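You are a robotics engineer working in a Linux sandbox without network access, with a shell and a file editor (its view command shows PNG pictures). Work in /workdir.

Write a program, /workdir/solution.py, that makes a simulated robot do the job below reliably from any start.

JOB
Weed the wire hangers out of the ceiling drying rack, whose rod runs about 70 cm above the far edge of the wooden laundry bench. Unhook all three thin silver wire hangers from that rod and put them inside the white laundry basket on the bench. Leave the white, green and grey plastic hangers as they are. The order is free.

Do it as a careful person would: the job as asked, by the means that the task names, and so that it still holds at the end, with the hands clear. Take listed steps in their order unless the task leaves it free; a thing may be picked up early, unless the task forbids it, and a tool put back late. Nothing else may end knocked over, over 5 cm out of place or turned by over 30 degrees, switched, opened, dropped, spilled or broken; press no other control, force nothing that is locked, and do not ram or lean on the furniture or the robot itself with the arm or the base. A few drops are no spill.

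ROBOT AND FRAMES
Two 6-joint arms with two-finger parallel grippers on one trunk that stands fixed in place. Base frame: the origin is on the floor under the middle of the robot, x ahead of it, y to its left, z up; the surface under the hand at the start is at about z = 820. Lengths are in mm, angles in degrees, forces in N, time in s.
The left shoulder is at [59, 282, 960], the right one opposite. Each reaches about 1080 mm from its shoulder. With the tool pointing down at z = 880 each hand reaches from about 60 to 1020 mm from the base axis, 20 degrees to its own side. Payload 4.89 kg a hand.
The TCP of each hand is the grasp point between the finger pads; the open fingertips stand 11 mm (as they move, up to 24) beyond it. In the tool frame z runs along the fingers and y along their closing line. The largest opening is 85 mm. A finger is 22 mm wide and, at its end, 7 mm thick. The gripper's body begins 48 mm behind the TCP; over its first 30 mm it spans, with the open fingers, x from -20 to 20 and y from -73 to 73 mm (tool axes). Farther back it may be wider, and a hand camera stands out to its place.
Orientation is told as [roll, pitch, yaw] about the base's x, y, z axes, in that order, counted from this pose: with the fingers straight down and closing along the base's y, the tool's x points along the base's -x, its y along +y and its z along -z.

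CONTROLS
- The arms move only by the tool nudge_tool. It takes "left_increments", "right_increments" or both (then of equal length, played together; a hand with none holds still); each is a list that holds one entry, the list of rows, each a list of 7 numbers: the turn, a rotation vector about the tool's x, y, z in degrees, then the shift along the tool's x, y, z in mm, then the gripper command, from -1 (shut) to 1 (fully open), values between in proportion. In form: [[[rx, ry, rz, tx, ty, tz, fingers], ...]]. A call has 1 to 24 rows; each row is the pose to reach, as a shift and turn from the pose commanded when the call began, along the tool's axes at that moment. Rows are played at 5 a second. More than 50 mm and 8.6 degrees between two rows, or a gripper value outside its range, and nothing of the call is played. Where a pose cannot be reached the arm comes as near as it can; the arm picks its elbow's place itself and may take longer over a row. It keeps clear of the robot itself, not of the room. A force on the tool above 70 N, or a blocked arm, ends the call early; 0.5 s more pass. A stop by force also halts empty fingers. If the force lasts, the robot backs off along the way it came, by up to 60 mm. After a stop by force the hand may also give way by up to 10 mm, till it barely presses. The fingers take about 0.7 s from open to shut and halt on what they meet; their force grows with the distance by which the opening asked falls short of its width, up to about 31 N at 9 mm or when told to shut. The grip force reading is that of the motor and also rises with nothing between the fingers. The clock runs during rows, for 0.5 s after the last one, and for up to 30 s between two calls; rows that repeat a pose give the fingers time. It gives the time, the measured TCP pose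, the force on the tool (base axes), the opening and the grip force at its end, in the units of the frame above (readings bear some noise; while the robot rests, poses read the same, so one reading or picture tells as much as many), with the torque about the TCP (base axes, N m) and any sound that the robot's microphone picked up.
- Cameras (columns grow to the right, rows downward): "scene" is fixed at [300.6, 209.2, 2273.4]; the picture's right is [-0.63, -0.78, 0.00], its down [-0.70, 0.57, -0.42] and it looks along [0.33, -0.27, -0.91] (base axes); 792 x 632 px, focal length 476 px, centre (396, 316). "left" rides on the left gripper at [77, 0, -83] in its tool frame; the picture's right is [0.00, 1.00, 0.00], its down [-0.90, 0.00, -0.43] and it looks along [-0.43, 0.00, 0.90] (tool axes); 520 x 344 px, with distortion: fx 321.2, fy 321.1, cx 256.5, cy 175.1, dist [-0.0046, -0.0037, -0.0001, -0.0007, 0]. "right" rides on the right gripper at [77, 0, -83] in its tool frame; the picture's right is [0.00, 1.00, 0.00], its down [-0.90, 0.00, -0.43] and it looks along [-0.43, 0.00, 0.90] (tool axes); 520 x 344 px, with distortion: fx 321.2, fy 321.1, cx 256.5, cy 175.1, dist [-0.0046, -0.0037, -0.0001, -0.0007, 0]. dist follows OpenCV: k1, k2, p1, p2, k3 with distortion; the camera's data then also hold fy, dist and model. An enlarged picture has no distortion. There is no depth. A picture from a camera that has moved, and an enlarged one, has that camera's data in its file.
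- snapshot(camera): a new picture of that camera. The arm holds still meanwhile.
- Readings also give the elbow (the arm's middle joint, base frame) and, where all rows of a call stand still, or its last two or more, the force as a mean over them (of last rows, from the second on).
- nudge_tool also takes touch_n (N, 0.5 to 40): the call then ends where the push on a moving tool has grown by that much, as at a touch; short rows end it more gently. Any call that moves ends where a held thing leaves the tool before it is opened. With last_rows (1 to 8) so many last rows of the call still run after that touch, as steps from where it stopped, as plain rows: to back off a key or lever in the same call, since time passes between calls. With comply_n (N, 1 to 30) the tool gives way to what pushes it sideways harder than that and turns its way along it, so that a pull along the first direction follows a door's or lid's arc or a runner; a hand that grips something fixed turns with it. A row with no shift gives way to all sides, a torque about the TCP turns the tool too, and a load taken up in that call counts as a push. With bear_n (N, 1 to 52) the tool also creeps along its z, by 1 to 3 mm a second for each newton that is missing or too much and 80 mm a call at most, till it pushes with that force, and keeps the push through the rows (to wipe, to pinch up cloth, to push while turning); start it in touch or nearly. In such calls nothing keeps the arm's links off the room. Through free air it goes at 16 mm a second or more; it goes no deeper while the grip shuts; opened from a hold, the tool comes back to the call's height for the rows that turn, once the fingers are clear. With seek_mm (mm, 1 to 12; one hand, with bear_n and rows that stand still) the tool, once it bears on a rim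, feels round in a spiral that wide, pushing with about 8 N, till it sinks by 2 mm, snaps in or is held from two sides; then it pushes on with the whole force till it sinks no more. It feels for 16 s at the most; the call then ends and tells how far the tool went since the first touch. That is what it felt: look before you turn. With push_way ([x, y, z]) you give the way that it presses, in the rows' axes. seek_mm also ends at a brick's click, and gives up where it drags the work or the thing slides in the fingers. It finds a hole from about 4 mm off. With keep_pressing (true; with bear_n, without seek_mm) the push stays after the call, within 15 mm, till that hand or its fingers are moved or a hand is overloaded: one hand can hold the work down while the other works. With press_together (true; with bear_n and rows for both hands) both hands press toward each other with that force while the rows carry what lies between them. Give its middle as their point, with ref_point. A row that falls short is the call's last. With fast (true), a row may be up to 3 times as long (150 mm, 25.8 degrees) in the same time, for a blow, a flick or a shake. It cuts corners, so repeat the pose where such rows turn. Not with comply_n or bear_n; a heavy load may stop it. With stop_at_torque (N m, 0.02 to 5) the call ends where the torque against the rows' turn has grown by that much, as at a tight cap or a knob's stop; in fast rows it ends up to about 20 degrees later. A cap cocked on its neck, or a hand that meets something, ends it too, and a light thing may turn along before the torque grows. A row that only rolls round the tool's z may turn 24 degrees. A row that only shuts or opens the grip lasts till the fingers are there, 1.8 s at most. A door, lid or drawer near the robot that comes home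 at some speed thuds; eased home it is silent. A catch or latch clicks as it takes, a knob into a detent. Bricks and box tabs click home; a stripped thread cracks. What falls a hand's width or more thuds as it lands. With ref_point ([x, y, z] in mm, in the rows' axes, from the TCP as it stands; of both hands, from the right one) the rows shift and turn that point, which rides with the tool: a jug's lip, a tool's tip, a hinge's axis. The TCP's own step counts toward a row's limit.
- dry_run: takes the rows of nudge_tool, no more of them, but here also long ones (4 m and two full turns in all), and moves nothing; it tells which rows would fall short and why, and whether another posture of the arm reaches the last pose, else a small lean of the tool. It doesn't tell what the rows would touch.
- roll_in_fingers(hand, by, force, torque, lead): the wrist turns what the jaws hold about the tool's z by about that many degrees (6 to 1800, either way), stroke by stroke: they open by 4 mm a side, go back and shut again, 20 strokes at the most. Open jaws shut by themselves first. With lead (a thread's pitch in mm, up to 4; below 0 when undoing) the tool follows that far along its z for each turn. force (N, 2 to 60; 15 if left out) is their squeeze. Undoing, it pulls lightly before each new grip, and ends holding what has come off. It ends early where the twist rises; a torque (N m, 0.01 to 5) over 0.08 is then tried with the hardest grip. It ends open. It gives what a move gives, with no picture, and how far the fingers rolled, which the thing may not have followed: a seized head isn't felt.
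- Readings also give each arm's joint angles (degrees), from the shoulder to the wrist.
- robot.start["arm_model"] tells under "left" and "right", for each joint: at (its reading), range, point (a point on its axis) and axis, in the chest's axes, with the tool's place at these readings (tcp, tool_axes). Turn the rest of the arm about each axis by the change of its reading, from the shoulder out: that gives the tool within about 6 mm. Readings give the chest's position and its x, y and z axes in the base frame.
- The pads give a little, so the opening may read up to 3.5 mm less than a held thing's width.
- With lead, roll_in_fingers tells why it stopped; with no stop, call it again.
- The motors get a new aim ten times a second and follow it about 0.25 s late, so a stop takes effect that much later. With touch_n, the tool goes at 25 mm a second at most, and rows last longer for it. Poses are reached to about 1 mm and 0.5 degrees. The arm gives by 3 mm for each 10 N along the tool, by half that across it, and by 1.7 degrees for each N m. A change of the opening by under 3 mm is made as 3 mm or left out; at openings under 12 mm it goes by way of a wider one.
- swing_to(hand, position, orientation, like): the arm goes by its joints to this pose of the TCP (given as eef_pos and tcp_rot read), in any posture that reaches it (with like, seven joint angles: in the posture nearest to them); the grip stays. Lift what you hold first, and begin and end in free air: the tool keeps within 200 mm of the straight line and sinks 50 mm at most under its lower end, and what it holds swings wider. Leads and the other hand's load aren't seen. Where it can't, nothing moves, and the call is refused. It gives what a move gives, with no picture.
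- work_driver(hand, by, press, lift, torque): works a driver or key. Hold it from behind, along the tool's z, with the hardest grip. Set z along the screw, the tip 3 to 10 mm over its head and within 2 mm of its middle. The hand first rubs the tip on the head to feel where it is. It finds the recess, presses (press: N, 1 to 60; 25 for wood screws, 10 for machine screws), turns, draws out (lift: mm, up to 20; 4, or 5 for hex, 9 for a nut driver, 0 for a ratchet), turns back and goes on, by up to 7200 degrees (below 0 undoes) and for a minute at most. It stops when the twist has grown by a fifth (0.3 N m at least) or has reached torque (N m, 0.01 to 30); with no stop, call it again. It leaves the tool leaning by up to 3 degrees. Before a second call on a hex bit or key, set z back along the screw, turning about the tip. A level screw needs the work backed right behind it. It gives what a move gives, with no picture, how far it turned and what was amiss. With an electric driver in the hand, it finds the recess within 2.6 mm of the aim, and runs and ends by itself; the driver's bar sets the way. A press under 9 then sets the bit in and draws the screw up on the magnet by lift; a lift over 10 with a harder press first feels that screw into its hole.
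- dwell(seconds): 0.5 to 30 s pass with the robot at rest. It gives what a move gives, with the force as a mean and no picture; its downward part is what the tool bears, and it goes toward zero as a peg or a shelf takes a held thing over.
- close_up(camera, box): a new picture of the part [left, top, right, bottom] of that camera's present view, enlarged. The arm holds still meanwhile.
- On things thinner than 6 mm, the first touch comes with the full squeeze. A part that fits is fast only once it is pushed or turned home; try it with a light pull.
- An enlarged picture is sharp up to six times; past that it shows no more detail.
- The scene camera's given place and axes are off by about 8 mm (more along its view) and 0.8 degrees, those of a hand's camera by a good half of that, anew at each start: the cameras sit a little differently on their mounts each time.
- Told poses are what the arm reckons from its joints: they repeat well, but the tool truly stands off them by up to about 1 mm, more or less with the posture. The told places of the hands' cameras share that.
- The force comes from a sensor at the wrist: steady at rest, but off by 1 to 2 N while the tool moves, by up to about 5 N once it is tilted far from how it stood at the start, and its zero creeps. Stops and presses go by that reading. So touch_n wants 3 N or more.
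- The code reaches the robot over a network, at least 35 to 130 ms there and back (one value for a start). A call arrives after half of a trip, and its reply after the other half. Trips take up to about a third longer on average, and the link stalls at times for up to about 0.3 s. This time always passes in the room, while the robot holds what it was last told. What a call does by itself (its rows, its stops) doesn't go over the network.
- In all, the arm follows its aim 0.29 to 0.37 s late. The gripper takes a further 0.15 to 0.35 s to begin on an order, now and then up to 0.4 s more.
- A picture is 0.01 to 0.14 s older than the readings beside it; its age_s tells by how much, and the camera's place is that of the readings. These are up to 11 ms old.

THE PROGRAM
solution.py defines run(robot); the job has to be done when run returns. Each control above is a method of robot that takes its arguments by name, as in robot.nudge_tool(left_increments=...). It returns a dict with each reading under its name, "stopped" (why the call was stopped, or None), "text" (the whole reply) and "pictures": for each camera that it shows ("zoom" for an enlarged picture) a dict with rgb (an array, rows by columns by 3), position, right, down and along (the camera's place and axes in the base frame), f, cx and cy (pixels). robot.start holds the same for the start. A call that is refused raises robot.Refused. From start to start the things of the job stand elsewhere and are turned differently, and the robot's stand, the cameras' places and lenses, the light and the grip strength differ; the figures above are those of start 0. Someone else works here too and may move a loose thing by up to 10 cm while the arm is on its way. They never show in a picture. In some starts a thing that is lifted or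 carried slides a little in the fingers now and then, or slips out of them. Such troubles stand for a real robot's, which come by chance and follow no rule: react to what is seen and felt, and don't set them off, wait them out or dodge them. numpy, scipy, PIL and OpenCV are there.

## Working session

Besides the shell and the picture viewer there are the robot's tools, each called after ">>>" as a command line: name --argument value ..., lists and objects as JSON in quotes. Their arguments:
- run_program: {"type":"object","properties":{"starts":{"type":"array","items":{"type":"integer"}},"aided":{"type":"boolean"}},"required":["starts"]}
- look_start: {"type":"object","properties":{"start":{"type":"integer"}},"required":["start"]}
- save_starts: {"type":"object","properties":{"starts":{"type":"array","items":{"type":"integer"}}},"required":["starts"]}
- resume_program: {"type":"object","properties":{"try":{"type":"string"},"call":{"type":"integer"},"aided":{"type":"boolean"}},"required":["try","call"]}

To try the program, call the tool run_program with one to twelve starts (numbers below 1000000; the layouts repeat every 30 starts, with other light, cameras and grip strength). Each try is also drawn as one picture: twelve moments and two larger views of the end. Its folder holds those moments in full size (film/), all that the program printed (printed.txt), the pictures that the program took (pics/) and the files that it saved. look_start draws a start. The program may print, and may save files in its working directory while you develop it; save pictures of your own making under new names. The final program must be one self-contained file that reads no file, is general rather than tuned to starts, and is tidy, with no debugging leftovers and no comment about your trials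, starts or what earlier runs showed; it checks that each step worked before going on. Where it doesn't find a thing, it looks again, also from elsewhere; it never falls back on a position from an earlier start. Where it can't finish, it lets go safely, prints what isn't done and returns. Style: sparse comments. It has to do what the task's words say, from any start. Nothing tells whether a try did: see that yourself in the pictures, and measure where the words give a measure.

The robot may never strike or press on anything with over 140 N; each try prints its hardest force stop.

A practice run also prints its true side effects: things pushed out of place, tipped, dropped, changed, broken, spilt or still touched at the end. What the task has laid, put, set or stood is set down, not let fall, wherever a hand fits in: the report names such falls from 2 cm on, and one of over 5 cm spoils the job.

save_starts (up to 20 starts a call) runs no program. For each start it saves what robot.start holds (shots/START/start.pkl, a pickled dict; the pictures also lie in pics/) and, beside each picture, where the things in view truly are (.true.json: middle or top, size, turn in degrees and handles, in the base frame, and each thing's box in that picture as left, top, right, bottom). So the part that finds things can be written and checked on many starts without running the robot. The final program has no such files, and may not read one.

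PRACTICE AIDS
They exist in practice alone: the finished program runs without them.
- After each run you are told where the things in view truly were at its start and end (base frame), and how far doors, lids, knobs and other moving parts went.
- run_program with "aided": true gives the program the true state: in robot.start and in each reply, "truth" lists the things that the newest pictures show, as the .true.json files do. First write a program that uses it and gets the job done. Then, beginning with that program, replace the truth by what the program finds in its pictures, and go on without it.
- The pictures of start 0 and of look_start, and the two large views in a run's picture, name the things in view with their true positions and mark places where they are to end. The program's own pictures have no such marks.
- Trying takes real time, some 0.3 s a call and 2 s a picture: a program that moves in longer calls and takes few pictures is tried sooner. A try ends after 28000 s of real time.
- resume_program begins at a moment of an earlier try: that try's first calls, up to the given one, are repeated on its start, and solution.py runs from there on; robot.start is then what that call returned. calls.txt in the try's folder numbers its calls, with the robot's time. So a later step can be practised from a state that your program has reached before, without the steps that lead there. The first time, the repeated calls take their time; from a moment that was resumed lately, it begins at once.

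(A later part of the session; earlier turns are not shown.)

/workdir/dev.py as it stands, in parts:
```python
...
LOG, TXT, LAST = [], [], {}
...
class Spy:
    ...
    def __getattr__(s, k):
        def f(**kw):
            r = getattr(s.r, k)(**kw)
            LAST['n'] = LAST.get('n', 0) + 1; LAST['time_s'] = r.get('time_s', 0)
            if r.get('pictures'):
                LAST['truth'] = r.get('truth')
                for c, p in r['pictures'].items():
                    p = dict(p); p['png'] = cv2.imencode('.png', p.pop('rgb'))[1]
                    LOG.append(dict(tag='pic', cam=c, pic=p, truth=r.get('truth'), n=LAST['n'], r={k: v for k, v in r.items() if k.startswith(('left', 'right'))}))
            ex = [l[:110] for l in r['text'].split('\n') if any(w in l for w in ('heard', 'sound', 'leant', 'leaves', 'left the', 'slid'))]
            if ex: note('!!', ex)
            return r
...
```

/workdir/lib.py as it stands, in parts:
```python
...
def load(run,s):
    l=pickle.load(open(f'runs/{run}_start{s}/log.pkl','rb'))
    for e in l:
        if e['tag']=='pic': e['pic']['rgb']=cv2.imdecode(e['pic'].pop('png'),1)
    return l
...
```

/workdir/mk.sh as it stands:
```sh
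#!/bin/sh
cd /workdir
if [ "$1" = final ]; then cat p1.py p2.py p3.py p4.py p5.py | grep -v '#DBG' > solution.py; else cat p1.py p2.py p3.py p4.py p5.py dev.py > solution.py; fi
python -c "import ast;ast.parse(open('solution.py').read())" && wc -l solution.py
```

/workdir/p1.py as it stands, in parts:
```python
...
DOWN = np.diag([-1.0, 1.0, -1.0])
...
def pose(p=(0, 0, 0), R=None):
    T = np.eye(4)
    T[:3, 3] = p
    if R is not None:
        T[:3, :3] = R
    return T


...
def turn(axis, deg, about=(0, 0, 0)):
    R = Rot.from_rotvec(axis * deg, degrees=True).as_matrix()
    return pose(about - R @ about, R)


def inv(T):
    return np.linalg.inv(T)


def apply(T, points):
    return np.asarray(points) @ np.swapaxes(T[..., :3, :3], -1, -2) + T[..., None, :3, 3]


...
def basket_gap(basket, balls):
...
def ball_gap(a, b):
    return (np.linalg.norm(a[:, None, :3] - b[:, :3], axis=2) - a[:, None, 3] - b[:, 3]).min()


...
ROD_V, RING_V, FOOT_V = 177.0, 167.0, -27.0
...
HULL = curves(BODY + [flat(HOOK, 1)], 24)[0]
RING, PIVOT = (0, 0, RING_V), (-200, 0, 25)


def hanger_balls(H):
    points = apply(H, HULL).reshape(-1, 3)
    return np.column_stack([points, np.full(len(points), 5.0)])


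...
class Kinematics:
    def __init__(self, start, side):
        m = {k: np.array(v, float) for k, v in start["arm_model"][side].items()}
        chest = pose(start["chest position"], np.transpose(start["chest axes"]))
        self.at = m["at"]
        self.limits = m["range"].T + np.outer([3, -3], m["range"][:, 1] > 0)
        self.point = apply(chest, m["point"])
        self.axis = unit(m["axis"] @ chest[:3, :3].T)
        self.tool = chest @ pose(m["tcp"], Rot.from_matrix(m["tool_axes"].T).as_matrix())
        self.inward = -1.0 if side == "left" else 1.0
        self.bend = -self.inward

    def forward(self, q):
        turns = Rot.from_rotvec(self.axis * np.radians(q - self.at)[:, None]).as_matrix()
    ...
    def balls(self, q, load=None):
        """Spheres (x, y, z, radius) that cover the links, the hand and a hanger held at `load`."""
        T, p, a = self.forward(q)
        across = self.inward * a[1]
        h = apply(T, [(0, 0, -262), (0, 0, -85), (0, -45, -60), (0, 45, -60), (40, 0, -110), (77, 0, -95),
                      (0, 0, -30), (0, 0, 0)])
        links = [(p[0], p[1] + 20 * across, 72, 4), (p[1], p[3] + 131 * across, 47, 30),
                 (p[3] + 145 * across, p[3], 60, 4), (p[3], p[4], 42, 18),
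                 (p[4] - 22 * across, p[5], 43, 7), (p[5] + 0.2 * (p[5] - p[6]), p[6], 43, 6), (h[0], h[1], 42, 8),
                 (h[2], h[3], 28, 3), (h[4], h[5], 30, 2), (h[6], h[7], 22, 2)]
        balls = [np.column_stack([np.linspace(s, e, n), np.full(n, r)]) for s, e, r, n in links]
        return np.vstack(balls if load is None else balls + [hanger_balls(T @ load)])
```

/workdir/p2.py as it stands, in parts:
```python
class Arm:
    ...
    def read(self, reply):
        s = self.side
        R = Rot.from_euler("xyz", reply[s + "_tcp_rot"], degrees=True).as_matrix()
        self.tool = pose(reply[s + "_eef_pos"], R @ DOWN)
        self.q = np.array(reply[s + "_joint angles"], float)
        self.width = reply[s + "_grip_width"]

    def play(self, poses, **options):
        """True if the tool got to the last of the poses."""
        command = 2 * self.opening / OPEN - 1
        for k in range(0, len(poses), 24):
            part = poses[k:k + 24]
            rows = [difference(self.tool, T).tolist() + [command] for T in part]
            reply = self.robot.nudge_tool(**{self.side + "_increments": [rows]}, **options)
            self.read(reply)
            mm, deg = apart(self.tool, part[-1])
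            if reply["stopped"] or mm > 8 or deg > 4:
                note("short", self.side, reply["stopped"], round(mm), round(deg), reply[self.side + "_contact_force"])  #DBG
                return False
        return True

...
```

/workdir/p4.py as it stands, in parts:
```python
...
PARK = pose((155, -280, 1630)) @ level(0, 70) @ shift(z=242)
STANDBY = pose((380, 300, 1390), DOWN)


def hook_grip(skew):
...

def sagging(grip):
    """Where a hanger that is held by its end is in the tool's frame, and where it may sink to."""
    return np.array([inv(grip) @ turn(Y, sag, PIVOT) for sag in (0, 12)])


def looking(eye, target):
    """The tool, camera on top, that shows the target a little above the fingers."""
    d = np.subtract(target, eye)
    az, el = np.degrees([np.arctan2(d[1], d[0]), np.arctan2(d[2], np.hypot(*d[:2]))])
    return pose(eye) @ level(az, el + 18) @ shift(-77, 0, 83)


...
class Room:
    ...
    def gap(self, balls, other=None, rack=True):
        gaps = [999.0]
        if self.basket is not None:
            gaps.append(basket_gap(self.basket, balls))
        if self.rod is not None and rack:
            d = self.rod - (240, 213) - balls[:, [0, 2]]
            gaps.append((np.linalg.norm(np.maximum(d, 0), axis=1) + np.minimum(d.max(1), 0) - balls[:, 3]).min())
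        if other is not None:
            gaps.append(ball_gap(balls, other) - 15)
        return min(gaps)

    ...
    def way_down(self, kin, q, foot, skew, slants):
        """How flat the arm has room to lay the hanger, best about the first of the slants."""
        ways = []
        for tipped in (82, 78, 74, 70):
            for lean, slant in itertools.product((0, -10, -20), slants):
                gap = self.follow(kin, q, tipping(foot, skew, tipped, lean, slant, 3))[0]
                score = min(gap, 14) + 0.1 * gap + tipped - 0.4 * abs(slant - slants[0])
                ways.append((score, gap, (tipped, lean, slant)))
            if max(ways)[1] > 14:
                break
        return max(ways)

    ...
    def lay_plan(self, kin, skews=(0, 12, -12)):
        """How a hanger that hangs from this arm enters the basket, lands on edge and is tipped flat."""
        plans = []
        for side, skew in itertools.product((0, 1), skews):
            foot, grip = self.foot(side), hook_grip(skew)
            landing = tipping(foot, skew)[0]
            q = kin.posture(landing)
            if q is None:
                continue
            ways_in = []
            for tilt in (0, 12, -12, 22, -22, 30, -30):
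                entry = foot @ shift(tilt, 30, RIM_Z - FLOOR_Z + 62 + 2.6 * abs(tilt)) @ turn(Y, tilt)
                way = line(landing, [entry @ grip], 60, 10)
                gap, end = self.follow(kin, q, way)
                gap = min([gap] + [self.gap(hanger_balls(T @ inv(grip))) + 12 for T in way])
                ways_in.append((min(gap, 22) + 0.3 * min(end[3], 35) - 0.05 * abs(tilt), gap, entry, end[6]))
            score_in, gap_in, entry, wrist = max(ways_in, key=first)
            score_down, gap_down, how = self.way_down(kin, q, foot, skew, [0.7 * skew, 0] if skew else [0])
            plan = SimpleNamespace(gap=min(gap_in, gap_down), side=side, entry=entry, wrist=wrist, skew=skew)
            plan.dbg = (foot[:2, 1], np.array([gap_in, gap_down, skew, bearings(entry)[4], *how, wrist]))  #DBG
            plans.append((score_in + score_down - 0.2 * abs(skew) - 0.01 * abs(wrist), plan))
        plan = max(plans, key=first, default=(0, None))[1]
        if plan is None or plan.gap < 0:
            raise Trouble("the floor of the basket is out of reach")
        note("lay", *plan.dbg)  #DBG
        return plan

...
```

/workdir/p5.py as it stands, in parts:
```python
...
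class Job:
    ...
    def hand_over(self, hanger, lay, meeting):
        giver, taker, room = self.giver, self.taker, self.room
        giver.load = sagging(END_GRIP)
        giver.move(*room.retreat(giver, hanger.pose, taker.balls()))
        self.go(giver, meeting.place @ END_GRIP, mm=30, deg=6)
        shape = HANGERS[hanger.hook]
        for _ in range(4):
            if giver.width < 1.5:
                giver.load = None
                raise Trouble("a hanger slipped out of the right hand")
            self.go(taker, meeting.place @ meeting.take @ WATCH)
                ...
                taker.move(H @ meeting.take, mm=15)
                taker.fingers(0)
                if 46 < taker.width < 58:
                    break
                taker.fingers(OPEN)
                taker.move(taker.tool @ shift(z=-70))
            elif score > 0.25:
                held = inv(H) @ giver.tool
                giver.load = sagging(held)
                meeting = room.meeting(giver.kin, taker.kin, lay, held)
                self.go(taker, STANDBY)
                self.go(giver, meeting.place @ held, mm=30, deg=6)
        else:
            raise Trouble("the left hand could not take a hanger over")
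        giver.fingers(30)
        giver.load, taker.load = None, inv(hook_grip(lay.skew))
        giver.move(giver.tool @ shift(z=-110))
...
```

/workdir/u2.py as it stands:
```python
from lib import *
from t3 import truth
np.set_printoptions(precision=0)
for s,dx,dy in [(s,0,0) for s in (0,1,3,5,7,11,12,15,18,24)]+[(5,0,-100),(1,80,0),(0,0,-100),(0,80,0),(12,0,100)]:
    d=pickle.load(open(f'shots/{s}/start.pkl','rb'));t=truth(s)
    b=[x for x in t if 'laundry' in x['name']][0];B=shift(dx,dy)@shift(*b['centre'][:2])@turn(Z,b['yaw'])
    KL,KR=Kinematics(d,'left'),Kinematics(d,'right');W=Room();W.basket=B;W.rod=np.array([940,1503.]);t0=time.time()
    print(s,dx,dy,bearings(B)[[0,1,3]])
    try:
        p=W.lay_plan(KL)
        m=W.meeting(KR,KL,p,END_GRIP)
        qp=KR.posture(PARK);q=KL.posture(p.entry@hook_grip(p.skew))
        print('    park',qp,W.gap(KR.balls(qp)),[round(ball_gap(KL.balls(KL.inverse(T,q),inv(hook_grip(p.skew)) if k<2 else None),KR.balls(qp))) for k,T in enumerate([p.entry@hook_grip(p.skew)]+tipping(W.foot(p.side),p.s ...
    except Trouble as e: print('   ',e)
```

```bash
cd /workdir && cat > w8.py <<'E'
from lib import *
K=Kinematics(pickle.load(open('shots/6/start.pkl','rb')),'left')
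D=sum([pickle.load(open(f'runs/019_start{s}/hit.pkl','rb')) for s in (6,1,5)],[])
for q,B,hit in D:
    T,p,a=K.forward(q);ac=K.inward*a[1]
    o=[]
    for off in (-40,-20,0,20,40):
        b=np.column_stack([np.linspace(p[3],p[4],80)+off*ac,np.zeros(80)]);g=[basket_gap(B,b[i:i+1]) for i in range(80)];o.append((round(min(g)),np.argmin(g)))
    print(hit[0][-5:] if hit else None,o,'cap',[round(basket_gap(B,np.r_[p[4]+k*ac,0][None])) for k in (-60,-30,0,30,60)],apply(inv(B),[p[4]]),ac@B[:3,:3],(p[3]-p[1])@ac,(p[4]-p[1])@ac,(p[5]-p[1])@ac)
E
python w8.py
```

```text
None [(54, 62), (64, 59), (73, 57), (82, 54), (92, 52)] cap [52, 77, 99, 121, 142] [[-158.3   76.8 1079.5]] [ 0.7 -0.7  0. ] -131.049895207821 -130.9887976809988 -3.984038729382775
o 8 N [(50, 79), (57, 79), (67, 79), (77, 79), (88, 79)] cap [44, 53, 67, 83, 100] [[-159.3  129.5 1132.5]] [ 0.7 -0.7  0. ] -131.04989520782104 -130.98879768099874 -3.984038729382761
 12 N [(39, 79), (51, 79), (65, 74), (76, 71), (86, 68)] cap [33, 44, 65, 87, 109] [[-216.7  100.6 1123.4]] [ 0.8 -0.6  0. ] -131.04989520782095 -130.98879768099889 -3.9840387293828035
 35 N [(56, 67), (59, 65), (61, 63), (63, 61), (66, 59)] cap [67, 78, 90, 102, 114] [[ 194.5  -10.7 1130.4]] [-0.5  0.9  0. ] -131.04989520782098 -130.98879768099872 -3.984038729382796
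 19 N [(63, 66), (66, 65), (68, 63), (70, 61), (71, 60)] cap [78, 87, 97, 108, 96] [[ 187.8   39.6 1134.1]] [-0.4  0.9  0. ] -131.0498952078209 -130.98879768099877 -3.98403872938275
 33 N [(55, 79), (58, 77), (61, 76), (64, 74), (68, 72)] cap [52, 56, 63, 71, 80] [[ 240.    28.6 1140.5]] [-0.4  0.9  0. ] -131.0498952078211 -130.98879768099872 -3.984038729382642
None [(67, 61), (72, 59), (78, 58), (84, 56), (90, 54)] cap [90, 105, 120, 135, 131] [[-152.2    5.4 1099.9]] [ 0.5 -0.9  0. ] -131.04989520782098 -130.98879768099886 -3.984038729382832
 25 N [(92, 62), (96, 61), (101, 59), (103, 57), (100, 70)] cap [109, 121, 134, 112, 87] [[-145.6  -47.2 1128.3]] [ 0.4 -0.9  0. ] -131.0498952078211 -130.98879768099877 -3.98403872938284
 15 N [(65, 75), (71, 74), (77, 72), (82, 70), (88, 67)] cap [60, 71, 83, 95, 100] [[-204.2  -36.5 1132.5]] [ 0.5 -0.9  0. ] -131.04989520782092 -130.9887976809988 -3.9840387293827466
```

```bash
cd /workdir && cat >> w8.py <<'E'
print()
for q,B,hit in D:
    b=K.balls(q);g=np.array([basket_gap(B,b[i:i+1]) for i in range(len(b))]);N=np.array(NAMES)
    print(hit[0][-5:] if hit else None,{n:(round(g[N==n].min()),g[N==n].argmin()) for n in ('fo','w1','w2','w3','body','cam')})
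T,p,a=K.forward(q);print(apply(inv(T),p),a@T[:3,:3])
E
python w8.py | tail -24
```

```text
 15 N [(65, 75), (71, 74), (77, 72), (82, 70), (88, 67)] cap [60, 71, 83, 95, 100] [[-204.2  -36.5 1132.5]] [ 0.5 -0.9  0. ] -131.04989520782092 -130.9887976809988 -3.9840387293827466

None {'fo': (31, 12), 'w1': (40, 0), 'w2': (53, 5), 'w3': (38, 7), 'body': (45, 0), 'cam': (96, 0)}
o 8 N {'fo': (25, 17), 'w1': (14, 0), 'w2': (19, 5), 'w3': (19, 7), 'body': (33, 0), 'cam': (72, 0)}
 12 N {'fo': (23, 16), 'w1': (6, 0), 'w2': (32, 5), 'w3': (28, 7), 'body': (35, 2), 'cam': (82, 0)}
 35 N {'fo': (19, 14), 'w1': (38, 0), 'w2': (43, 2), 'w3': (43, 7), 'body': (46, 0), 'cam': (100, 0)}
 19 N {'fo': (27, 14), 'w1': (8, 6), 'w2': (1, 2), 'w3': (23, 7), 'body': (33, 0), 'cam': (75, 0)}
 33 N {'fo': (19, 16), 'w1': (15, 0), 'w2': (19, 2), 'w3': (32, 7), 'body': (36, 0), 'cam': (85, 0)}
None {'fo': (37, 12), 'w1': (32, 6), 'w2': (32, 1), 'w3': (39, 7), 'body': (46, 0), 'cam': (97, 0)}
 25 N {'fo': (59, 13), 'w1': (1, 6), 'w2': (-8, 2), 'w3': (20, 7), 'body': (33, 2), 'cam': (72, 0)}
 15 N {'fo': (35, 15), 'w1': (12, 6), 'w2': (9, 2), 'w3': (30, 7), 'body': (37, 0), 'cam': (84, 0)}
[[-151.7 -654.7 -199.4]
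 [-276.1 -596.6 -185.2]
 [-276.1 -596.6 -185.2]
 [ -73.1 -390.5 -523. ]
 [  72.3 -144.1 -255.1]
 [ -42.2  -90.6 -242.1]
 [   0.    -0.1 -142.1]] [[ 0.  -0.2  1. ]
 [ 0.9 -0.4 -0.1]
 [ 0.   0.   0. ]
 [ 0.9 -0.4 -0.1]
 [-0.9  0.4  0.1]
 [ 0.4  0.9 -0. ]
 [-0.  -0.  -1. ]]
```

```bash
cd /workdir && python - <<'E'
s=open('p1.py').read()
s=s.replace('''(p[3] + 145 * across, p[3], 60, 4), (p[3], p[4], 42, 18),
                 (p[4] - 22 * across, p[5], 43, 7), (p[5] + 0.2 * (p[5] - p[6]), p[6], 43, 6)''','''(p[3] + 145 * across, p[3], 60, 4), (p[3], p[4], 60, 18),
                 (p[4] - 28 * across, p[5], 50, 7), (p[5] + 0.2 * (p[5] - p[6]), p[6], 46, 6)''')
s=s.replace('''def hanger_balls(H):
    points = apply(H, HULL).reshape(-1, 3)
    return np.column_stack([points, np.full(len(points), 5.0)])
''','''def hanger_balls(H, hull=HULL):
    return np.column_stack([apply(H, hull), np.full(len(hull), 5.0)])
''').replace('''RING, PIVOT = (0, 0, RING_V), (-200, 0, 25)
''','''RING, PIVOT = (0, 0, RING_V), (-200, 0, 25)
SAGGED_HULL = np.vstack([HULL, apply(turn(Y, 13, PIVOT), HULL[HULL[:, 2] < 20])])
''').replace("hanger_balls(T @ load)]","hanger_balls(T @ load, self.hull)]").replace('''        self.bend = -self.inward
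''','''        self.bend = -self.inward
        self.hull = HULL if side == "left" else SAGGED_HULL
''')
open('p1.py','w').write(s)
s=open('p4.py').read()
a=s.index('def sagging');b=s.index('def looking')
s=s[:a]+s[b:]
s=s.replace('sagging(held)','inv(held)').replace("gaps = [999.0]","gaps = [ball_gap(balls, TRUNK)]").replace('''STANDBY = pose((380, 300, 1390), DOWN)
''','''STANDBY = pose((380, 300, 1390), DOWN)
TRUNK = np.array([(-85, 0, z, 30) for z in range(1000, 1400, 50)] + [(-90, y, 1470, 95) for y in (-80, 0, 80)])
''').replace("for tipped in (82, 78, 74, 70):","for tipped in range(82, 57, -4):").replace("itertools.product((0, -10, -20), slants)","itertools.product((0, -7, -14, -21), slants)")
open('p4.py','w').write(s)
s=open('p5.py').read()
s=s.replace('sagging(','inv(')
open('p5.py','w').write(s)
s=open('dev.py').read()
s=s.replace("LAST['time_s'] = r.get('time_s', 0)","LAST.update({k: v for k, v in r.items() if k.startswith(('left', 'right', 'time'))})").replace("for k, v in r.items() if k.startswith(('left', 'right'))}","for k, v in LAST.items() if k.startswith(('left', 'right'))}")
open('dev.py','w').write(s)
s=open('p2.py').read()
s=s.replace('reply["stopped"], round(mm)','str(reply["stopped"])[:62], round(mm)')
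open('p2.py','w').write(s)
E
python u2.py | grep -v park
```

```text
0 0 0 [530. -51. -12.]
    lay [-0. -1.] [ 27.  23.   0.  12.  82.   0.   0. -63.]
    meeting [ 380.  150. 1215.   45.   12.   -0.] 0 31 [  4. -12.   0.  69.  63.  69. 142.]
1 0 0 [ 357. -420.   89.]
    lay [-1.  0.] [  43.   14.   12.   30.   62.   -7.    8. -119.]
    meeting [ 380.  150. 1215.   45.   12.   -0.] 0 29 [ -1. -10.   0.  66.  52.  61. 136.]
3 0 0 [ 380. -149.  -90.]
    lay [-1. -0.] [  47.   30.    0.   12.   82.  -21.    0. -136.]
    meeting [ 430.  150. 1215.   45.   12.   -0.] 0 28 [  4.  -6.   0.  64.  64.  69. 142.]
5 0 0 [ 356. -250.  -90.]
    lay [-1. -0.] [  45.   17.    0.   22.   82.  -14.    0. -130.]
    meeting [ 380.   80. 1215.   45.   12.   -0.] 0 28 [ 15.  -8.   0.  66.  69.  71. 154.]
7 0 0 [ 352. -135.   83.]
    lay [-1.  0.] [  50.   34.    0.    0.   82.  -21.    0. -138.]
    meeting [ 430.  150. 1215.   45.   12.   -0.] 0 28 [  4.  -6.   0.  64.  64.  69. 142.]
11 0 0 [ 407. -162.   74.]
    lay [-1.  0.] [  47.   34.    0.   12.   82.  -21.    0. -153.]
    meeting [ 380.  150. 1215.   45.   12.   -0.] 0 27 [  4. -12.   0.  69.  63.  69. 142.]
12 0 0 [374. 107. -91.]
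    lay [ 1. -0.] [ 50.  34.   0.   0.  82. -14.   0.  25.]
    meeting [ 380.   80. 1215.   45.   12.   -0.] 0 36 [ 15.  -8.   0.  66.  69.  71. 154.]
15 0 0 [ 336. -110.   92.]
    lay [-1. -0.] [  50.   34.    0.    0.   82.  -21.    0. -130.]
    meeting [ 430.  150. 1215.   45.   12.   -0.] 0 28 [  4.  -6.   0.  64.  64.  69. 142.]
18 0 0 [ 352. -234.   88.]
    lay [-1.  0.] [  47.   21.    0.   12.   82.  -14.    0. -131.]
    meeting [ 380.   80. 1215.   45.   12.   -0.] 0 28 [ 15.  -8.   0.  66.  69.  71. 154.]
24 0 0 [ 337. -250.  -90.]
    lay [-1. -0.] [  45.   18.    0.   22.   82.  -14.    0. -129.]
    meeting [ 380.   80. 1215.   45.   12.   -0.] 0 28 [ 15.  -8.   0.  66.  69.  71. 154.]
5 0 -100 [ 356. -350.  -90.]
    lay [-1. -0.] [  43.   15.    0.   30.   74.   -7.    0. -125.]
    meeting [ 380.   80. 1215.   45.   12.   -0.] 0 28 [ 15.  -8.   0.  66.  69.  71. 154.]
1 80 0 [ 437. -420.   89.]
    lay [-1.  0.] [  43.   13.   12.   30.   58.    0.    8. -123.]
    meeting [ 380.  150. 1215.   45.   12.   -0.] 0 29 [ -1. -10.   0.  66.  52.  61. 136.]
0 0 -100 [ 530. -151.  -12.]
    lay [-0. -1.] [ 27.  13.  12.  12.  78.   0.   8. -54.]
    meeting [ 380.  150. 1215.   45.   12.   -0.] 0 32 [ -1. -10.   0.  66.  52.  61. 136.]
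0 80 0 [610. -51. -12.]
    lay [-0. -1.] [ 24.  23.  12.  12.  82.   0.   8. -67.]
    meeting [ 380.  150. 1215.   45.   12.   -0.] 0 31 [ -1. -10.   0.  66.  52.  61. 136.]
12 0 100 [374. 207. -91.]
    lay [ 1. -0.] [ 50.  34.   0.   0.  82. -14.   0.  12.]
    meeting [ 380.   80. 1215.   45.   12.   -0.] 0 35 [ 15.  -8.   0.  66.  69.  71. 154.]
```

```bash
cd /workdir && sed -i 's/- 0.01 \* abs(wrist), plan/- 0.025 * abs(wrist), plan/' p4.py && ./mk.sh && cat > sum.sh <<'E'
#!/bin/sh
for d in /workdir/runs/$1_start*; do echo "== $d"; grep -h -E "${2:-!!|route gap|short right|short left [^s]|free}" $d/log.txt | cut -c1-170; done
E
chmod +x sum.sh
```

```text
950 solution.py
```

>>> run_program --starts '[1,9,10,14,15,16,17,19]' --aided true

```text
start 1: the program ran to its end; ended at 100 s after 40 calls; force stops 0; side effects: wire hanger was dropped, not set down; picture: runs/020_start1/film.png
truly, at the start (base frame, mm): wire hanger middle [940.0, -397.0, 1409.0], turned 4.0 degrees; laundry basket middle [357.0, -420.0, 955.0], turned 89.0 degrees; wire hanger middle [940.0, -310.0, 1409.0], turned 163.0 degrees; wire hanger middle [940.0, -241.0, 1409.0], turned -17.0 degrees; plastic hanger middle [592.0, 415.0, 823.0], turned -90.0 degrees; plastic hanger middle [940.0, 289.0, 1410.0], turned 3.0 degrees; sponge middle [300.0, 300.0, 836.0]
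truly, at the end (base frame, mm): wire hanger middle [384.0, -427.0, 848.0], turned -68.0 degrees; laundry basket middle [357.0, -420.0, 955.0], turned 89.0 degrees; wire hanger middle [940.0, -310.0, 1409.0], turned 163.0 degrees; wire hanger middle [940.0, -241.0, 1409.0], turned -17.0 degrees
truly, parts that move: right rack extension slides from -190 (shut) to 120 (open) mm: 0 at the start, 0 to 0 on the way, 0 at the end
Not done: the left arm was stopped on its way.
0 of 3 wire hangers are in the basket.

start 9: the program ran to its end; ended at 318 s after 140 calls; force stops 0; side effects: none; picture: runs/020_start9/film.png
truly, at the start (base frame, mm): wire hanger middle [940.0, -197.0, 1409.0], turned 4.0 degrees; laundry basket middle [380.0, -89.0, 955.0], turned -90.0 degrees; wire hanger middle [940.0, -110.0, 1409.0], turned 163.0 degrees; wire hanger middle [940.0, -41.0, 1409.0], turned -17.0 degrees
truly, at the end (base frame, mm): wire hanger middle [407.0, -93.0, 826.0], turned -90.0 degrees; laundry basket middle [380.0, -89.0, 955.0], turned -90.0 degrees; wire hanger middle [404.0, -85.0, 830.0], turned 93.0 degrees; wire hanger middle [389.0, -98.0, 834.0], turned -83.0 degrees
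truly, parts that move: right rack extension slides from -190 (shut) to 120 (open) mm: 0 at the start, 0 to 0 on the way, 0 at the end; peg jaw turns from 0 (shut) to 16 (open) degrees: -0 at the start, -0 to -0 on the way, -0 at the end; peg jaw turns from 0 (shut) to 16 (open) degrees: -0 at the start, -0 to -0 on the way, -0 at the end; peg jaw turns from 0 (shut) to 16 (open) degrees: -0 at the start, -0 to -0 on the way, -0 at the end; peg jaw turns from 0 (shut) to 16 (open) degrees: -0 at the start, -0 to -0 on the way, -0 at the end; peg jaw turns from 0 (shut) to 16 (open) degrees: -0 at the start, -0 to -0 on the way, -0 at the end; peg jaw turns from 0 (shut) to 16 (open) degrees: -0 at the start, -0 to -0 on the way, -0 at the end; peg jaw turns from 0 (shut) to 16 (open) degrees: -0 at the start, -0 to -0 on the way, -0 at the end
3 of 3 wire hangers are in the basket.

start 10: the program ran to its end; ended at 69 s after 28 calls; force stops 0; side effects: none; picture: runs/020_start10/film.png
truly, at the start (base frame, mm): wire hanger middle [940.0, -297.0, 1409.0], turned 4.0 degrees; laundry basket middle [344.0, -250.0, 955.0], turned -90.0 degrees; wire hanger middle [940.0, -210.0, 1409.0], turned 163.0 degrees; wire hanger middle [940.0, -141.0, 1409.0], turned -17.0 degrees; plastic hanger middle [940.0, 289.0, 1410.0], turned -175.0 degrees
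truly, at the end (base frame, mm): wire hanger middle [940.0, -297.0, 1409.0], turned -3.0 degrees; laundry basket middle [344.0, -250.0, 955.0], turned -90.0 degrees; wire hanger middle [940.0, -210.0, 1409.0], turned 163.0 degrees; wire hanger middle [940.0, -141.0, 1409.0], turned -17.0 degrees; plastic hanger middle [940.0, -21.0, 1410.0], turned -16.0 degrees; plastic hanger middle [940.0, 0.0, 1410.0], turned -15.0 degrees; plastic hanger middle [940.0, 21.0, 1405.0], turned 167.0 degrees; plastic hanger middle [940.0, 43.0, 1410.0], turned -12.0 degrees; plastic hanger middle [940.0, 102.0, 1410.0], turned -1.0 degrees
Not done: the right arm was stopped on its way.
0 of 3 wire hangers are in the basket.

start 14: the program ran to its end; ended at 349 s after 144 calls; force stops 0; side effects: none; picture: runs/020_start14/film.png
truly, at the start (base frame, mm): wire hanger middle [940.0, -397.0, 1409.0], turned 4.0 degrees; laundry basket middle [380.0, -201.0, 955.0], turned -90.0 degrees; wire hanger middle [940.0, -311.0, 1409.0], turned 163.0 degrees; wire hanger middle [940.0, -241.0, 1409.0], turned -17.0 degrees; plastic hanger middle [592.0, 415.0, 823.0], turned -90.0 degrees; plastic hanger middle [940.0, 289.0, 1410.0], turned 3.0 degrees; sponge middle [300.0, 300.0, 836.0]
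truly, at the end (base frame, mm): wire hanger middle [354.0, -198.0, 826.0], turned 91.0 degrees; laundry basket middle [380.0, -201.0, 955.0], turned -90.0 degrees; wire hanger middle [357.0, -206.0, 830.0], turned -88.0 degrees; wire hanger middle [369.0, -194.0, 834.0], turned 95.0 degrees
truly, parts that move: right rack extension slides from -190 (shut) to 120 (open) mm: 0 at the start, 0 to 0 on the way, 0 at the end; sock clip turns from 0 (shut) to 30 (open) degrees: -0 at the start, -0 to -0 on the way, -0 at the end; peg jaw turns from 0 (shut) to 16 (open) degrees: -0 at the start, -0 to -0 on the way, -0 at the end; peg jaw turns from 0 (shut) to 16 (open) degrees: -0 at the start, -0 to -0 on the way, -0 at the end; peg jaw turns from 0 (shut) to 16 (open) degrees: -0 at the start, -0 to -0 on the way, -0 at the end; peg jaw turns from 0 (shut) to 16 (open) degrees: -0 at the start, -0 to -0 on the way, -0 at the end; peg jaw turns from 0 (shut) to 16 (open) degrees: -0 at the start, -0 to -0 on the way, -0 at the end; peg jaw turns from 0 (shut) to 16 (open) degrees: -0 at the start, -0 to -0 on the way, -0 at the end
3 of 3 wire hangers are in the basket.

start 15: the program ran to its end; ended at 225 s after 96 calls; force stops 0; side effects: none; picture: runs/020_start15/film.png
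truly, at the start (base frame, mm): wire hanger middle [940.0, -297.0, 1409.0], turned 4.0 degrees; laundry basket middle [336.0, -110.0, 955.0], turned 92.0 degrees; wire hanger middle [940.0, -210.0, 1409.0], turned 163.0 degrees; wire hanger middle [940.0, -141.0, 1409.0], turned -17.0 degrees; plastic hanger middle [940.0, 289.0, 1410.0], turned -175.0 degrees
truly, at the end (base frame, mm): wire hanger middle [360.0, -119.0, 826.0], turned -83.0 degrees; laundry basket middle [336.0, -110.0, 955.0], turned 92.0 degrees; wire hanger middle [353.0, -119.0, 830.0], turned 97.0 degrees; wire hanger middle [940.0, -141.0, 1409.0], turned -17.0 degrees; plastic hanger middle [940.0, -21.0, 1410.0], turned -16.0 degrees; plastic hanger middle [940.0, 0.0, 1410.0], turned -15.0 degrees; plastic hanger middle [940.0, 21.0, 1405.0], turned 167.0 degrees; plastic hanger middle [940.0, 43.0, 1410.0], turned -12.0 degrees; plastic hanger middle [940.0, 102.0, 1410.0], turned -1.0 degrees
truly, parts that move: right rack extension slides from -190 (shut) to 120 (open) mm: 0 at the start, 0 to 0 on the way, 0 at the end; peg jaw turns from 0 (shut) to 16 (open) degrees: -0 at the start, -0 to -0 on the way, -0 at the end; peg jaw turns from 0 (shut) to 16 (open) degrees: -0 at the start, -0 to -0 on the way, -0 at the end; peg jaw turns from 0 (shut) to 16 (open) degrees: -0 at the start, -0 to -0 on the way, -0 at the end; peg jaw turns from 0 (shut) to 16 (open) degrees: -0 at the start, -0 to -0 on the way, -0 at the end; peg jaw turns from 0 (shut) to 16 (open) degrees: -0 at the start, -0 to -0 on the way, -0 at the end; peg jaw turns from 0 (shut) to 16 (open) degrees: -0 at the start, -0 to -0 on the way, -0 at the end
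Not done: the right arm was stopped on its way.
2 of 3 wire hangers are in the basket.

start 16: the program ran to its end; ended at 340 s after 141 calls; force stops 0; side effects: none; picture: runs/020_start16/film.png
truly, at the start (base frame, mm): wire hanger middle [940.0, -397.0, 1409.0], turned 4.0 degrees; laundry basket middle [380.0, -195.0, 955.0], turned -90.0 degrees; wire hanger middle [940.0, -311.0, 1409.0], turned 163.0 degrees; wire hanger middle [940.0, -241.0, 1409.0], turned -17.0 degrees; plastic hanger middle [592.0, 415.0, 823.0], turned -90.0 degrees; plastic hanger middle [940.0, 289.0, 1410.0], turned 3.0 degrees; sponge middle [300.0, 300.0, 836.0]
truly, at the end (base frame, mm): wire hanger middle [360.0, -190.0, 826.0], turned 87.0 degrees; laundry basket middle [380.0, -194.0, 955.0], turned -90.0 degrees; wire hanger middle [367.0, -179.0, 830.0], turned -84.0 degrees; wire hanger middle [368.0, -189.0, 834.0], turned 89.0 degrees
truly, parts that move: right rack extension slides from -190 (shut) to 120 (open) mm: 0 at the start, 0 to 0 on the way, 0 at the end; peg jaw turns from 0 (shut) to 16 (open) degrees: -0 at the start, -0 to -0 on the way, -0 at the end; peg jaw turns from 0 (shut) to 16 (open) degrees: -0 at the start, -0 to -0 on the way, -0 at the end; peg jaw turns from 0 (shut) to 16 (open) degrees: -0 at the start, -0 to -0 on the way, -0 at the end; peg jaw turns from 0 (shut) to 16 (open) degrees: -0 at the start, -0 to -0 on the way, -0 at the end; peg jaw turns from 0 (shut) to 16 (open) degrees: -0 at the start, -0 to -0 on the way, -0 at the end; peg jaw turns from 0 (shut) to 16 (open) degrees: -0 at the start, -0 to -0 on the way, -0 at the end; peg jaw turns from 0 (shut) to 16 (open) degrees: -0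 at the start, -0 to -0 on the way, -0 at the end
3 of 3 wire hangers are in the basket.

start 17: the program ran to its end; ended at 229 s after 99 calls; force stops 0; side effects: none; picture: runs/020_start17/film.png
truly, at the start (base frame, mm): wire hanger middle [940.0, -197.0, 1409.0], turned 4.0 degrees; laundry basket middle [407.0, -154.0, 955.0], turned -92.0 degrees; wire hanger middle [940.0, -110.0, 1409.0], turned 163.0 degrees; wire hanger middle [940.0, -41.0, 1409.0], turned -17.0 degrees
truly, at the end (base frame, mm): wire hanger middle [430.0, -151.0, 826.0], turned -95.0 degrees; laundry basket middle [407.0, -154.0, 955.0], turned -92.0 degrees; wire hanger middle [422.0, -149.0, 830.0], turned 87.0 degrees; wire hanger middle [940.0, -41.0, 1409.0], turned -17.0 degrees; plastic hanger middle [940.0, 79.0, 1410.0], turned -16.0 degrees; plastic hanger middle [940.0, 100.0, 1410.0], turned -14.0 degrees; plastic hanger middle [940.0, 121.0, 1405.0], turned 167.0 degrees; plastic hanger middle [940.0, 143.0, 1410.0], turned -12.0 degrees
truly, parts that move: right rack extension slides from -190 (shut) to 120 (open) mm: 0 at the start, 0 to 0 on the way, 0 at the end; sock clip turns from 0 (shut) to 30 (open) degrees: -0 at the start, -0 to -0 on the way, -0 at the end; sock clip turns from 0 (shut) to 30 (open) degrees: -0 at the start, -0 to -0 on the way, -0 at the end; sock clip turns from 0 (shut) to 30 (open) degrees: -0 at the start, -0 to -0 on the way, -0 at the end; peg jaw turns from 0 (shut) to 16 (open) degrees: -0 at the start, -0 to -0 on the way, -0 at the end; peg jaw turns from 0 (shut) to 16 (open) degrees: -0 at the start, -0 to -0 on the way, -0 at the end; peg jaw turns from 0 (shut) to 16 (open) degrees: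 -0 at the start, -0 to -0 on the way, -0 at the end; peg jaw turns from 0 (shut) to 16 (open) degrees: -0 at the start, -0 to -0 on the way, -0 at the end
Not done: the right arm was stopped on its way.
2 of 3 wire hangers are in the basket.

start 19: the program ran to its end; ended at 238 s after 98 calls; force stops 0; side effects: wire hanger is still touched; picture: runs/020_start19/film.png
truly, at the start (base frame, mm): wire hanger middle [940.0, -297.0, 1409.0], turned 4.0 degrees; laundry basket middle [342.0, -250.0, 955.0], turned -90.0 degrees; wire hanger middle [940.0, -210.0, 1409.0], turned 163.0 degrees; wire hanger middle [940.0, -141.0, 1409.0], turned -17.0 degrees; plastic hanger middle [940.0, 289.0, 1410.0], turned -175.0 degrees
truly, at the end (base frame, mm): wire hanger middle [319.0, -253.0, 826.0], turned 87.0 degrees; laundry basket middle [342.0, -250.0, 955.0], turned -90.0 degrees; wire hanger middle [392.0, 93.0, 1292.0], turned -135.0 degrees; wire hanger middle [940.0, -141.0, 1409.0], turned -17.0 degrees
truly, parts that move: right rack extension slides from -190 (shut) to 120 (open) mm: 0 at the start, 0 to 0 on the way, 0 at the end; peg jaw turns from 0 (shut) to 16 (open) degrees: -0 at the start, -0 to -0 on the way, -0 at the end; peg jaw turns from 0 (shut) to 16 (open) degrees: -0 at the start, -0 to -0 on the way, -0 at the end; peg jaw turns from 0 (shut) to 16 (open) degrees: -0 at the start, -0 to -0 on the way, -0 at the end; peg jaw turns from 0 (shut) to 16 (open) degrees: -0 at the start, -0 to -0 on the way, -0 at the end; peg jaw turns from 0 (shut) to 16 (open) degrees: -0 at the start, -0 to -0 on the way, -0 at the end; peg jaw turns from 0 (shut) to 16 (open) degrees: -0 at the start, -0 to -0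 on the way, -0 at the end
Not done: the left arm has no free way to the basket.
1 of 3 wire hangers are in the basket.
```

```bash
cd /workdir; ./sum.sh 020
```

```text
== /workdir/runs/020_start1
 24   63.5 route gap right 9.557929863098625 -6.2089845609386884
 40  100.2 !! ['heard: thud', 'stopped in row 12 (left hand): the held thing left the tool; the commanded pose is now the measured one']
== /workdir/runs/020_start10
 28   68.5 short right None 9 1 [-1.8, 2.1, 0.7]
== /workdir/runs/020_start14
 24   65.5 route gap right -2.475062213790693 -4.294463999944583
 50  125.5 free err [1.5 0.  4. ] 2.0 90 [824.0, 828.0]
 68  171.2 route gap right 7.565846250884476 -9.288853445363202
 94  229.0 free err [-2.5 -4.   1. ] 0.0 90 [828.0, 832.0]
112  277.9 route gap right 8.478507033714004 -9.036002925307116
142  342.1 free err [ 6.8 -8.   1.7] 5.1 90 [832.0, 836.0]
== /workdir/runs/020_start15
 24   65.6 route gap right -0.06437227981136218 -9.09412055405835
 48  115.3 free err [7.5 0.  2.3] 6.5 90 [824.0, 828.0]
 65  159.8 route gap right 0.0032241416452025717 -9.312275725346353
 92  215.8 free err [ 7.9 -4.   1.9] 5.5 90 [828.0, 832.0]
 96  224.5 short right None 8 1 [-0.7, 0.6, -4.3]
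== /workdir/runs/020_start16
 24   64.6 route gap right -5.0293334352238475 -7.411548671882656
 50  122.7 free err [-3.2 -0.   1. ] -2.0 90 [824.0, 828.0]
 68  171.1 route gap right 6.539149482465653 -7.861733134561177
 95  230.3 free err [-0.5 -0.   4. ] -2.9 90 [824.0, 828.0]
113  276.3 route gap right 7.939465216809435 -8.637512017608856
139  333.1 free err [-0.5 -8.   1.5] -0.8 90 [832.0, 836.0]
== /workdir/runs/020_start17
 24   63.0 route gap right 9.010636899481018 -4.778658069666108
 51  117.7 free err [-0.2 -0.   1.3] -3.1 90 [824.0, 828.0]
 68  162.6 route gap right 3.3441682043869605 -8.191260931333431
 95  219.6 free err [-0.9 -4.  -0.7] -1.1 90 [828.0, 832.0]
 99  228.8 short right None 8 1 [0.0, -0.3, 2.7]
== /workdir/runs/020_start19
 41  111.1 route gap right 10.495066070268665 -7.110095569378473
 67  169.8 free err [-2.8  0.   3.8] -3.0 90 [824.0, 828.0]
 85  217.3 route gap right 8.695705513525334 -8.558398546346552
== /workdir/runs/020_start9
 24   64.2 route gap right 7.689923554598694 -6.1908423485671165
 48  113.0 free err [ 2.  -0.   4.2] 2.1 90 [824.0, 828.0]
 65  156.8 route gap right 0.05032538413116949 -9.014926177645975
 89  205.7 free err [-2.8 -4.   4.9] -1.8 90 [828.0, 832.0]
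106  249.3 route gap right -0.5983143750589912 -9.753681469773028
139  315.5 free err [ 8.2 -8.   1.9] 7.2 90 [832.0, 836.0]
```

```bash
cd /workdir && tail -12 runs/020_start1/log.txt; echo; tail -12 runs/020_start10/log.txt; echo; grep -v -E "neck|rod" runs/020_start19/log.txt | cut -c1-170; tail -5 runs/020_start15/calls.txt
```

```text
 14   26.5 lay [-1.  0.] [  43.4   14.    12.    30.    62.    -7.     8.4 -119.1]
 14   26.5 meeting [ 380.  150. 1215.   45.   12.   -0.] 0 29 [ -1.3  -9.6   0.   66.   52.1  60.6 136.5]
 15   42.0 swivel 13.811255837199099 -14
 17   43.5 pre 0.61 err [-2.7 -3.9  2.8] -0.2 0 [1299.0, 1519.0]
 21   51.1 grip 4.0 0.57 err [ 0.5 -5.1  2.8] -0.2 1 [1299.0, 1519.0]
 23   59.9 retreat [22, 22, 22, 22, -4]
 24   63.5 route gap right 9.557929863098625 -6.2089845609386884
 27   70.5 meet 0.57 71 [  0.5   3.   -0.5  -2.5  -4.9 -12.6] err [1.8 0.1 6.3] -0.5 14 [1130.0, 1447.0]
 31   74.0 near err [ 1.  -0.2  2.1] -0.4 14 [1130.0, 1447.0]
 37   85.5 hold 53.2 0.57 [ 0.5 -1.6 -0.3 -0.2 -0.5  1.4] err [-0.2 -0.   1.3] -0.3 14 [1132.0, 1446.0]
 40  100.2 !! ['heard: thud', 'stopped in row 12 (left hand): the held thing left the tool; the commanded pose is now the measured one']
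 40  100.2 short left stopped in row 12 (left hand): the held thing left the tool; t 128 8 [0.6, -0.1, 1.4]

  5    5.2 basket search [57. 44. 24. 32. 38. 31.] err [ 3.  -0.1] -0.0
 14   28.0 rod [1142. 1506.] [(-122, 0.26), (-296, 0.2), (-108, 0.14), (-239, 0.14), (-150, 0.16), (-210, 0.23), (-107, 0.15), (10, 0.18)]
 14   28.0 rod [ 938. 1504.] [(-138, 0.56), (-295, 0.56), (-208, 0.51), (-142, 0.18), (-70, 0.21), (-165, 0.16), (-108, 0.19), (-187, 0.24)]
 14   28.0 neck [0.8, 0.24] err [ 0.6 -1.9 -2.9] -0.4 0 [1299.0, 1519.0]
 14   28.0 neck [0.59, 0.38] err [-0.9 -1.7 -2.5] 0.2 0 [1299.0, 1519.0]
 14   28.0 neck [0.2, 0.75] err [-0.1 -1.8 -2.8] -0.3 0 [1299.0, 1519.0]
 14   28.0 lay [-1. -0.] [  45.3   18.3    0.    22.    82.   -14.     0.  -128.9]
 14   28.0 meeting [ 380.   80. 1215.   45.   12.   -0.] 0 28 [ 15.4  -7.9   0.   66.4  69.   71.1 154.1]
 15   44.5 swivel 13.514339977895816 -21
 17   46.2 pre 0.57 err [-0.9 -1.4 -3.2] -0.1 0 [1299.0, 1519.0]
 21   54.2 grip 0.0 0.56 err [-0.3 -1.7 -3.2] 12.9 0 [1299.0, 1519.0]
 28   68.5 short right None 9 1 [-1.8, 2.1, 0.7]

  5    5.5 basket search [44. 26. 26. 28. 24. 26.] err [ 0.5 -0.5] -0.1
 14   29.4 lay [-1. -0.] [  45.3   18.3    0.    22.    82.   -14.     0.  -128.9]
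 14   29.4 meeting [ 380.   80. 1215.   45.   12.   -0.] 0 28 [ 15.5  -7.9   0.   66.4  69.   71.1 154.1]
 15   46.3 swivel 14.706589343551698 -21
 17   48.2 pre 0.55 err [ 1.9  0.9 -0.8] 0.2 0 [1299.0, 1519.0]
 21   56.7 grip 0.0 0.54 err [ 1.4  1.5 -0.8] 17.2 0 [1299.0, 1519.0]
 31   73.6 lay [-1. -0.] [  45.3   18.3    0.    22.    82.   -14.     0.  -128.9]
 31   73.6 meeting [ 380.   80. 1215.   45.   12.   -0.] 0 28 [ 15.5  -7.9   0.   66.4  69.   71.1 154.1]
 32   88.7 swivel 13.86127064286444 -14
 34   90.3 pre 0.59 err [ 0.7  1.5 -1. ] -0.3 0 [1299.0, 1519.0]
 38   98.5 grip 3.9 0.55 err [ 0.3  1.7 -1. ] 0.7 1 [1299.0, 1519.0]
 40  107.3 retreat [22, 22, 22, 22, 22]
 41  111.1 route gap right 10.495066070268665 -7.110095569378473
 44  116.7 meet 0.47 73 [ 0.3  1.4  0.9 -2.6  0.1 -5. ] err [1.9 1.8 4.2] -0.9 13 [1142.0, 1449.0]
 48  120.5 near err [ 2.3  0.7 -0.9] -0.6 13 [1142.0, 1449.0]
 54  131.4 hold 53.1 0.5 [ 0.6 -1.7 -0.8 -0.1 -1.4 -0.7] err [0.1 0.9 0. ] -0.1 13 [1141.0, 1449.0]
 58  145.8 hold 53.1 0.54 [-0.4 -1.  -0.2 -0.9  0.1  0.9] err [-0.8  0.6 -1.3] 0.2 21 [1106.0, 1462.0]
 58  145.8 basket check 0.27 err [0.2 0.2] -0.0
 60  154.2 short left stopped in row 21 (left hand): the force on the tool changed b 11 0 [1.1, 0.0, -1.5]
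 60  154.2 down 3 29 [ 82.  -14.    6.9] rise 3
 61  154.2 hold 53.1 0.58 [-0. -0. -0. -0.  0.  0.] err [-0.2  0.8 -0.8] -0.2 8 [823.0, 1047.0]
 64  164.1 flat 28 err [-2.8  0.8  3.8] -3.0 83 [823.0, 855.0]
 67  169.8 free err [-2.8  0.   3.8] -3.0 90 [824.0, 828.0]
 75  184.7 lay [-1. -0.] [  45.3   18.2    0.    22.    82.   -14.     0.  -129. ]
 75  184.7 meeting [ 380.   80. 1215.   45.   12.   -0.] 0 28 [ 15.5  -7.9   0.   66.4  69.   71.1 154.1]
 76  197.0 swivel 46.38836379569446 0
 78  198.9 pre 0.56 err [ 0.9  1.7 -0.1] -0.0 0 [1299.0, 1519.0]
 82  205.0 grip 3.9 0.55 err [ 1.2  0.7 -0.1] -0.0 0 [1299.0, 1519.0]
 84  214.0 retreat [22, 22, -99, -99, 22]
 85  217.3 route gap right 8.695705513525334 -8.558398546346552
 88  222.7 meet 0.48 72 [ 0.1  2.8  0.6 -4.3  0.  -9. ] err [1.2 0.8 5.1] -0.6 13 [1136.0, 1448.0]
 92  226.3 near err [ 4.1 -0.2 -0.2] -0.3 13 [1136.0, 1448.0]
 98  237.5 hold 52.8 0.53 [ 0.6 -3.5 -0.2  0.2 -1.  -0.5] err [-1.3  0.3  0.5] 0.0 13 [1137.0, 1447.0]
92 216.0 s snapshot
93 219.0 s nudge_tool
94 222.6 s nudge_tool
95 222.7 s snapshot
96 224.5 s nudge_tool
```

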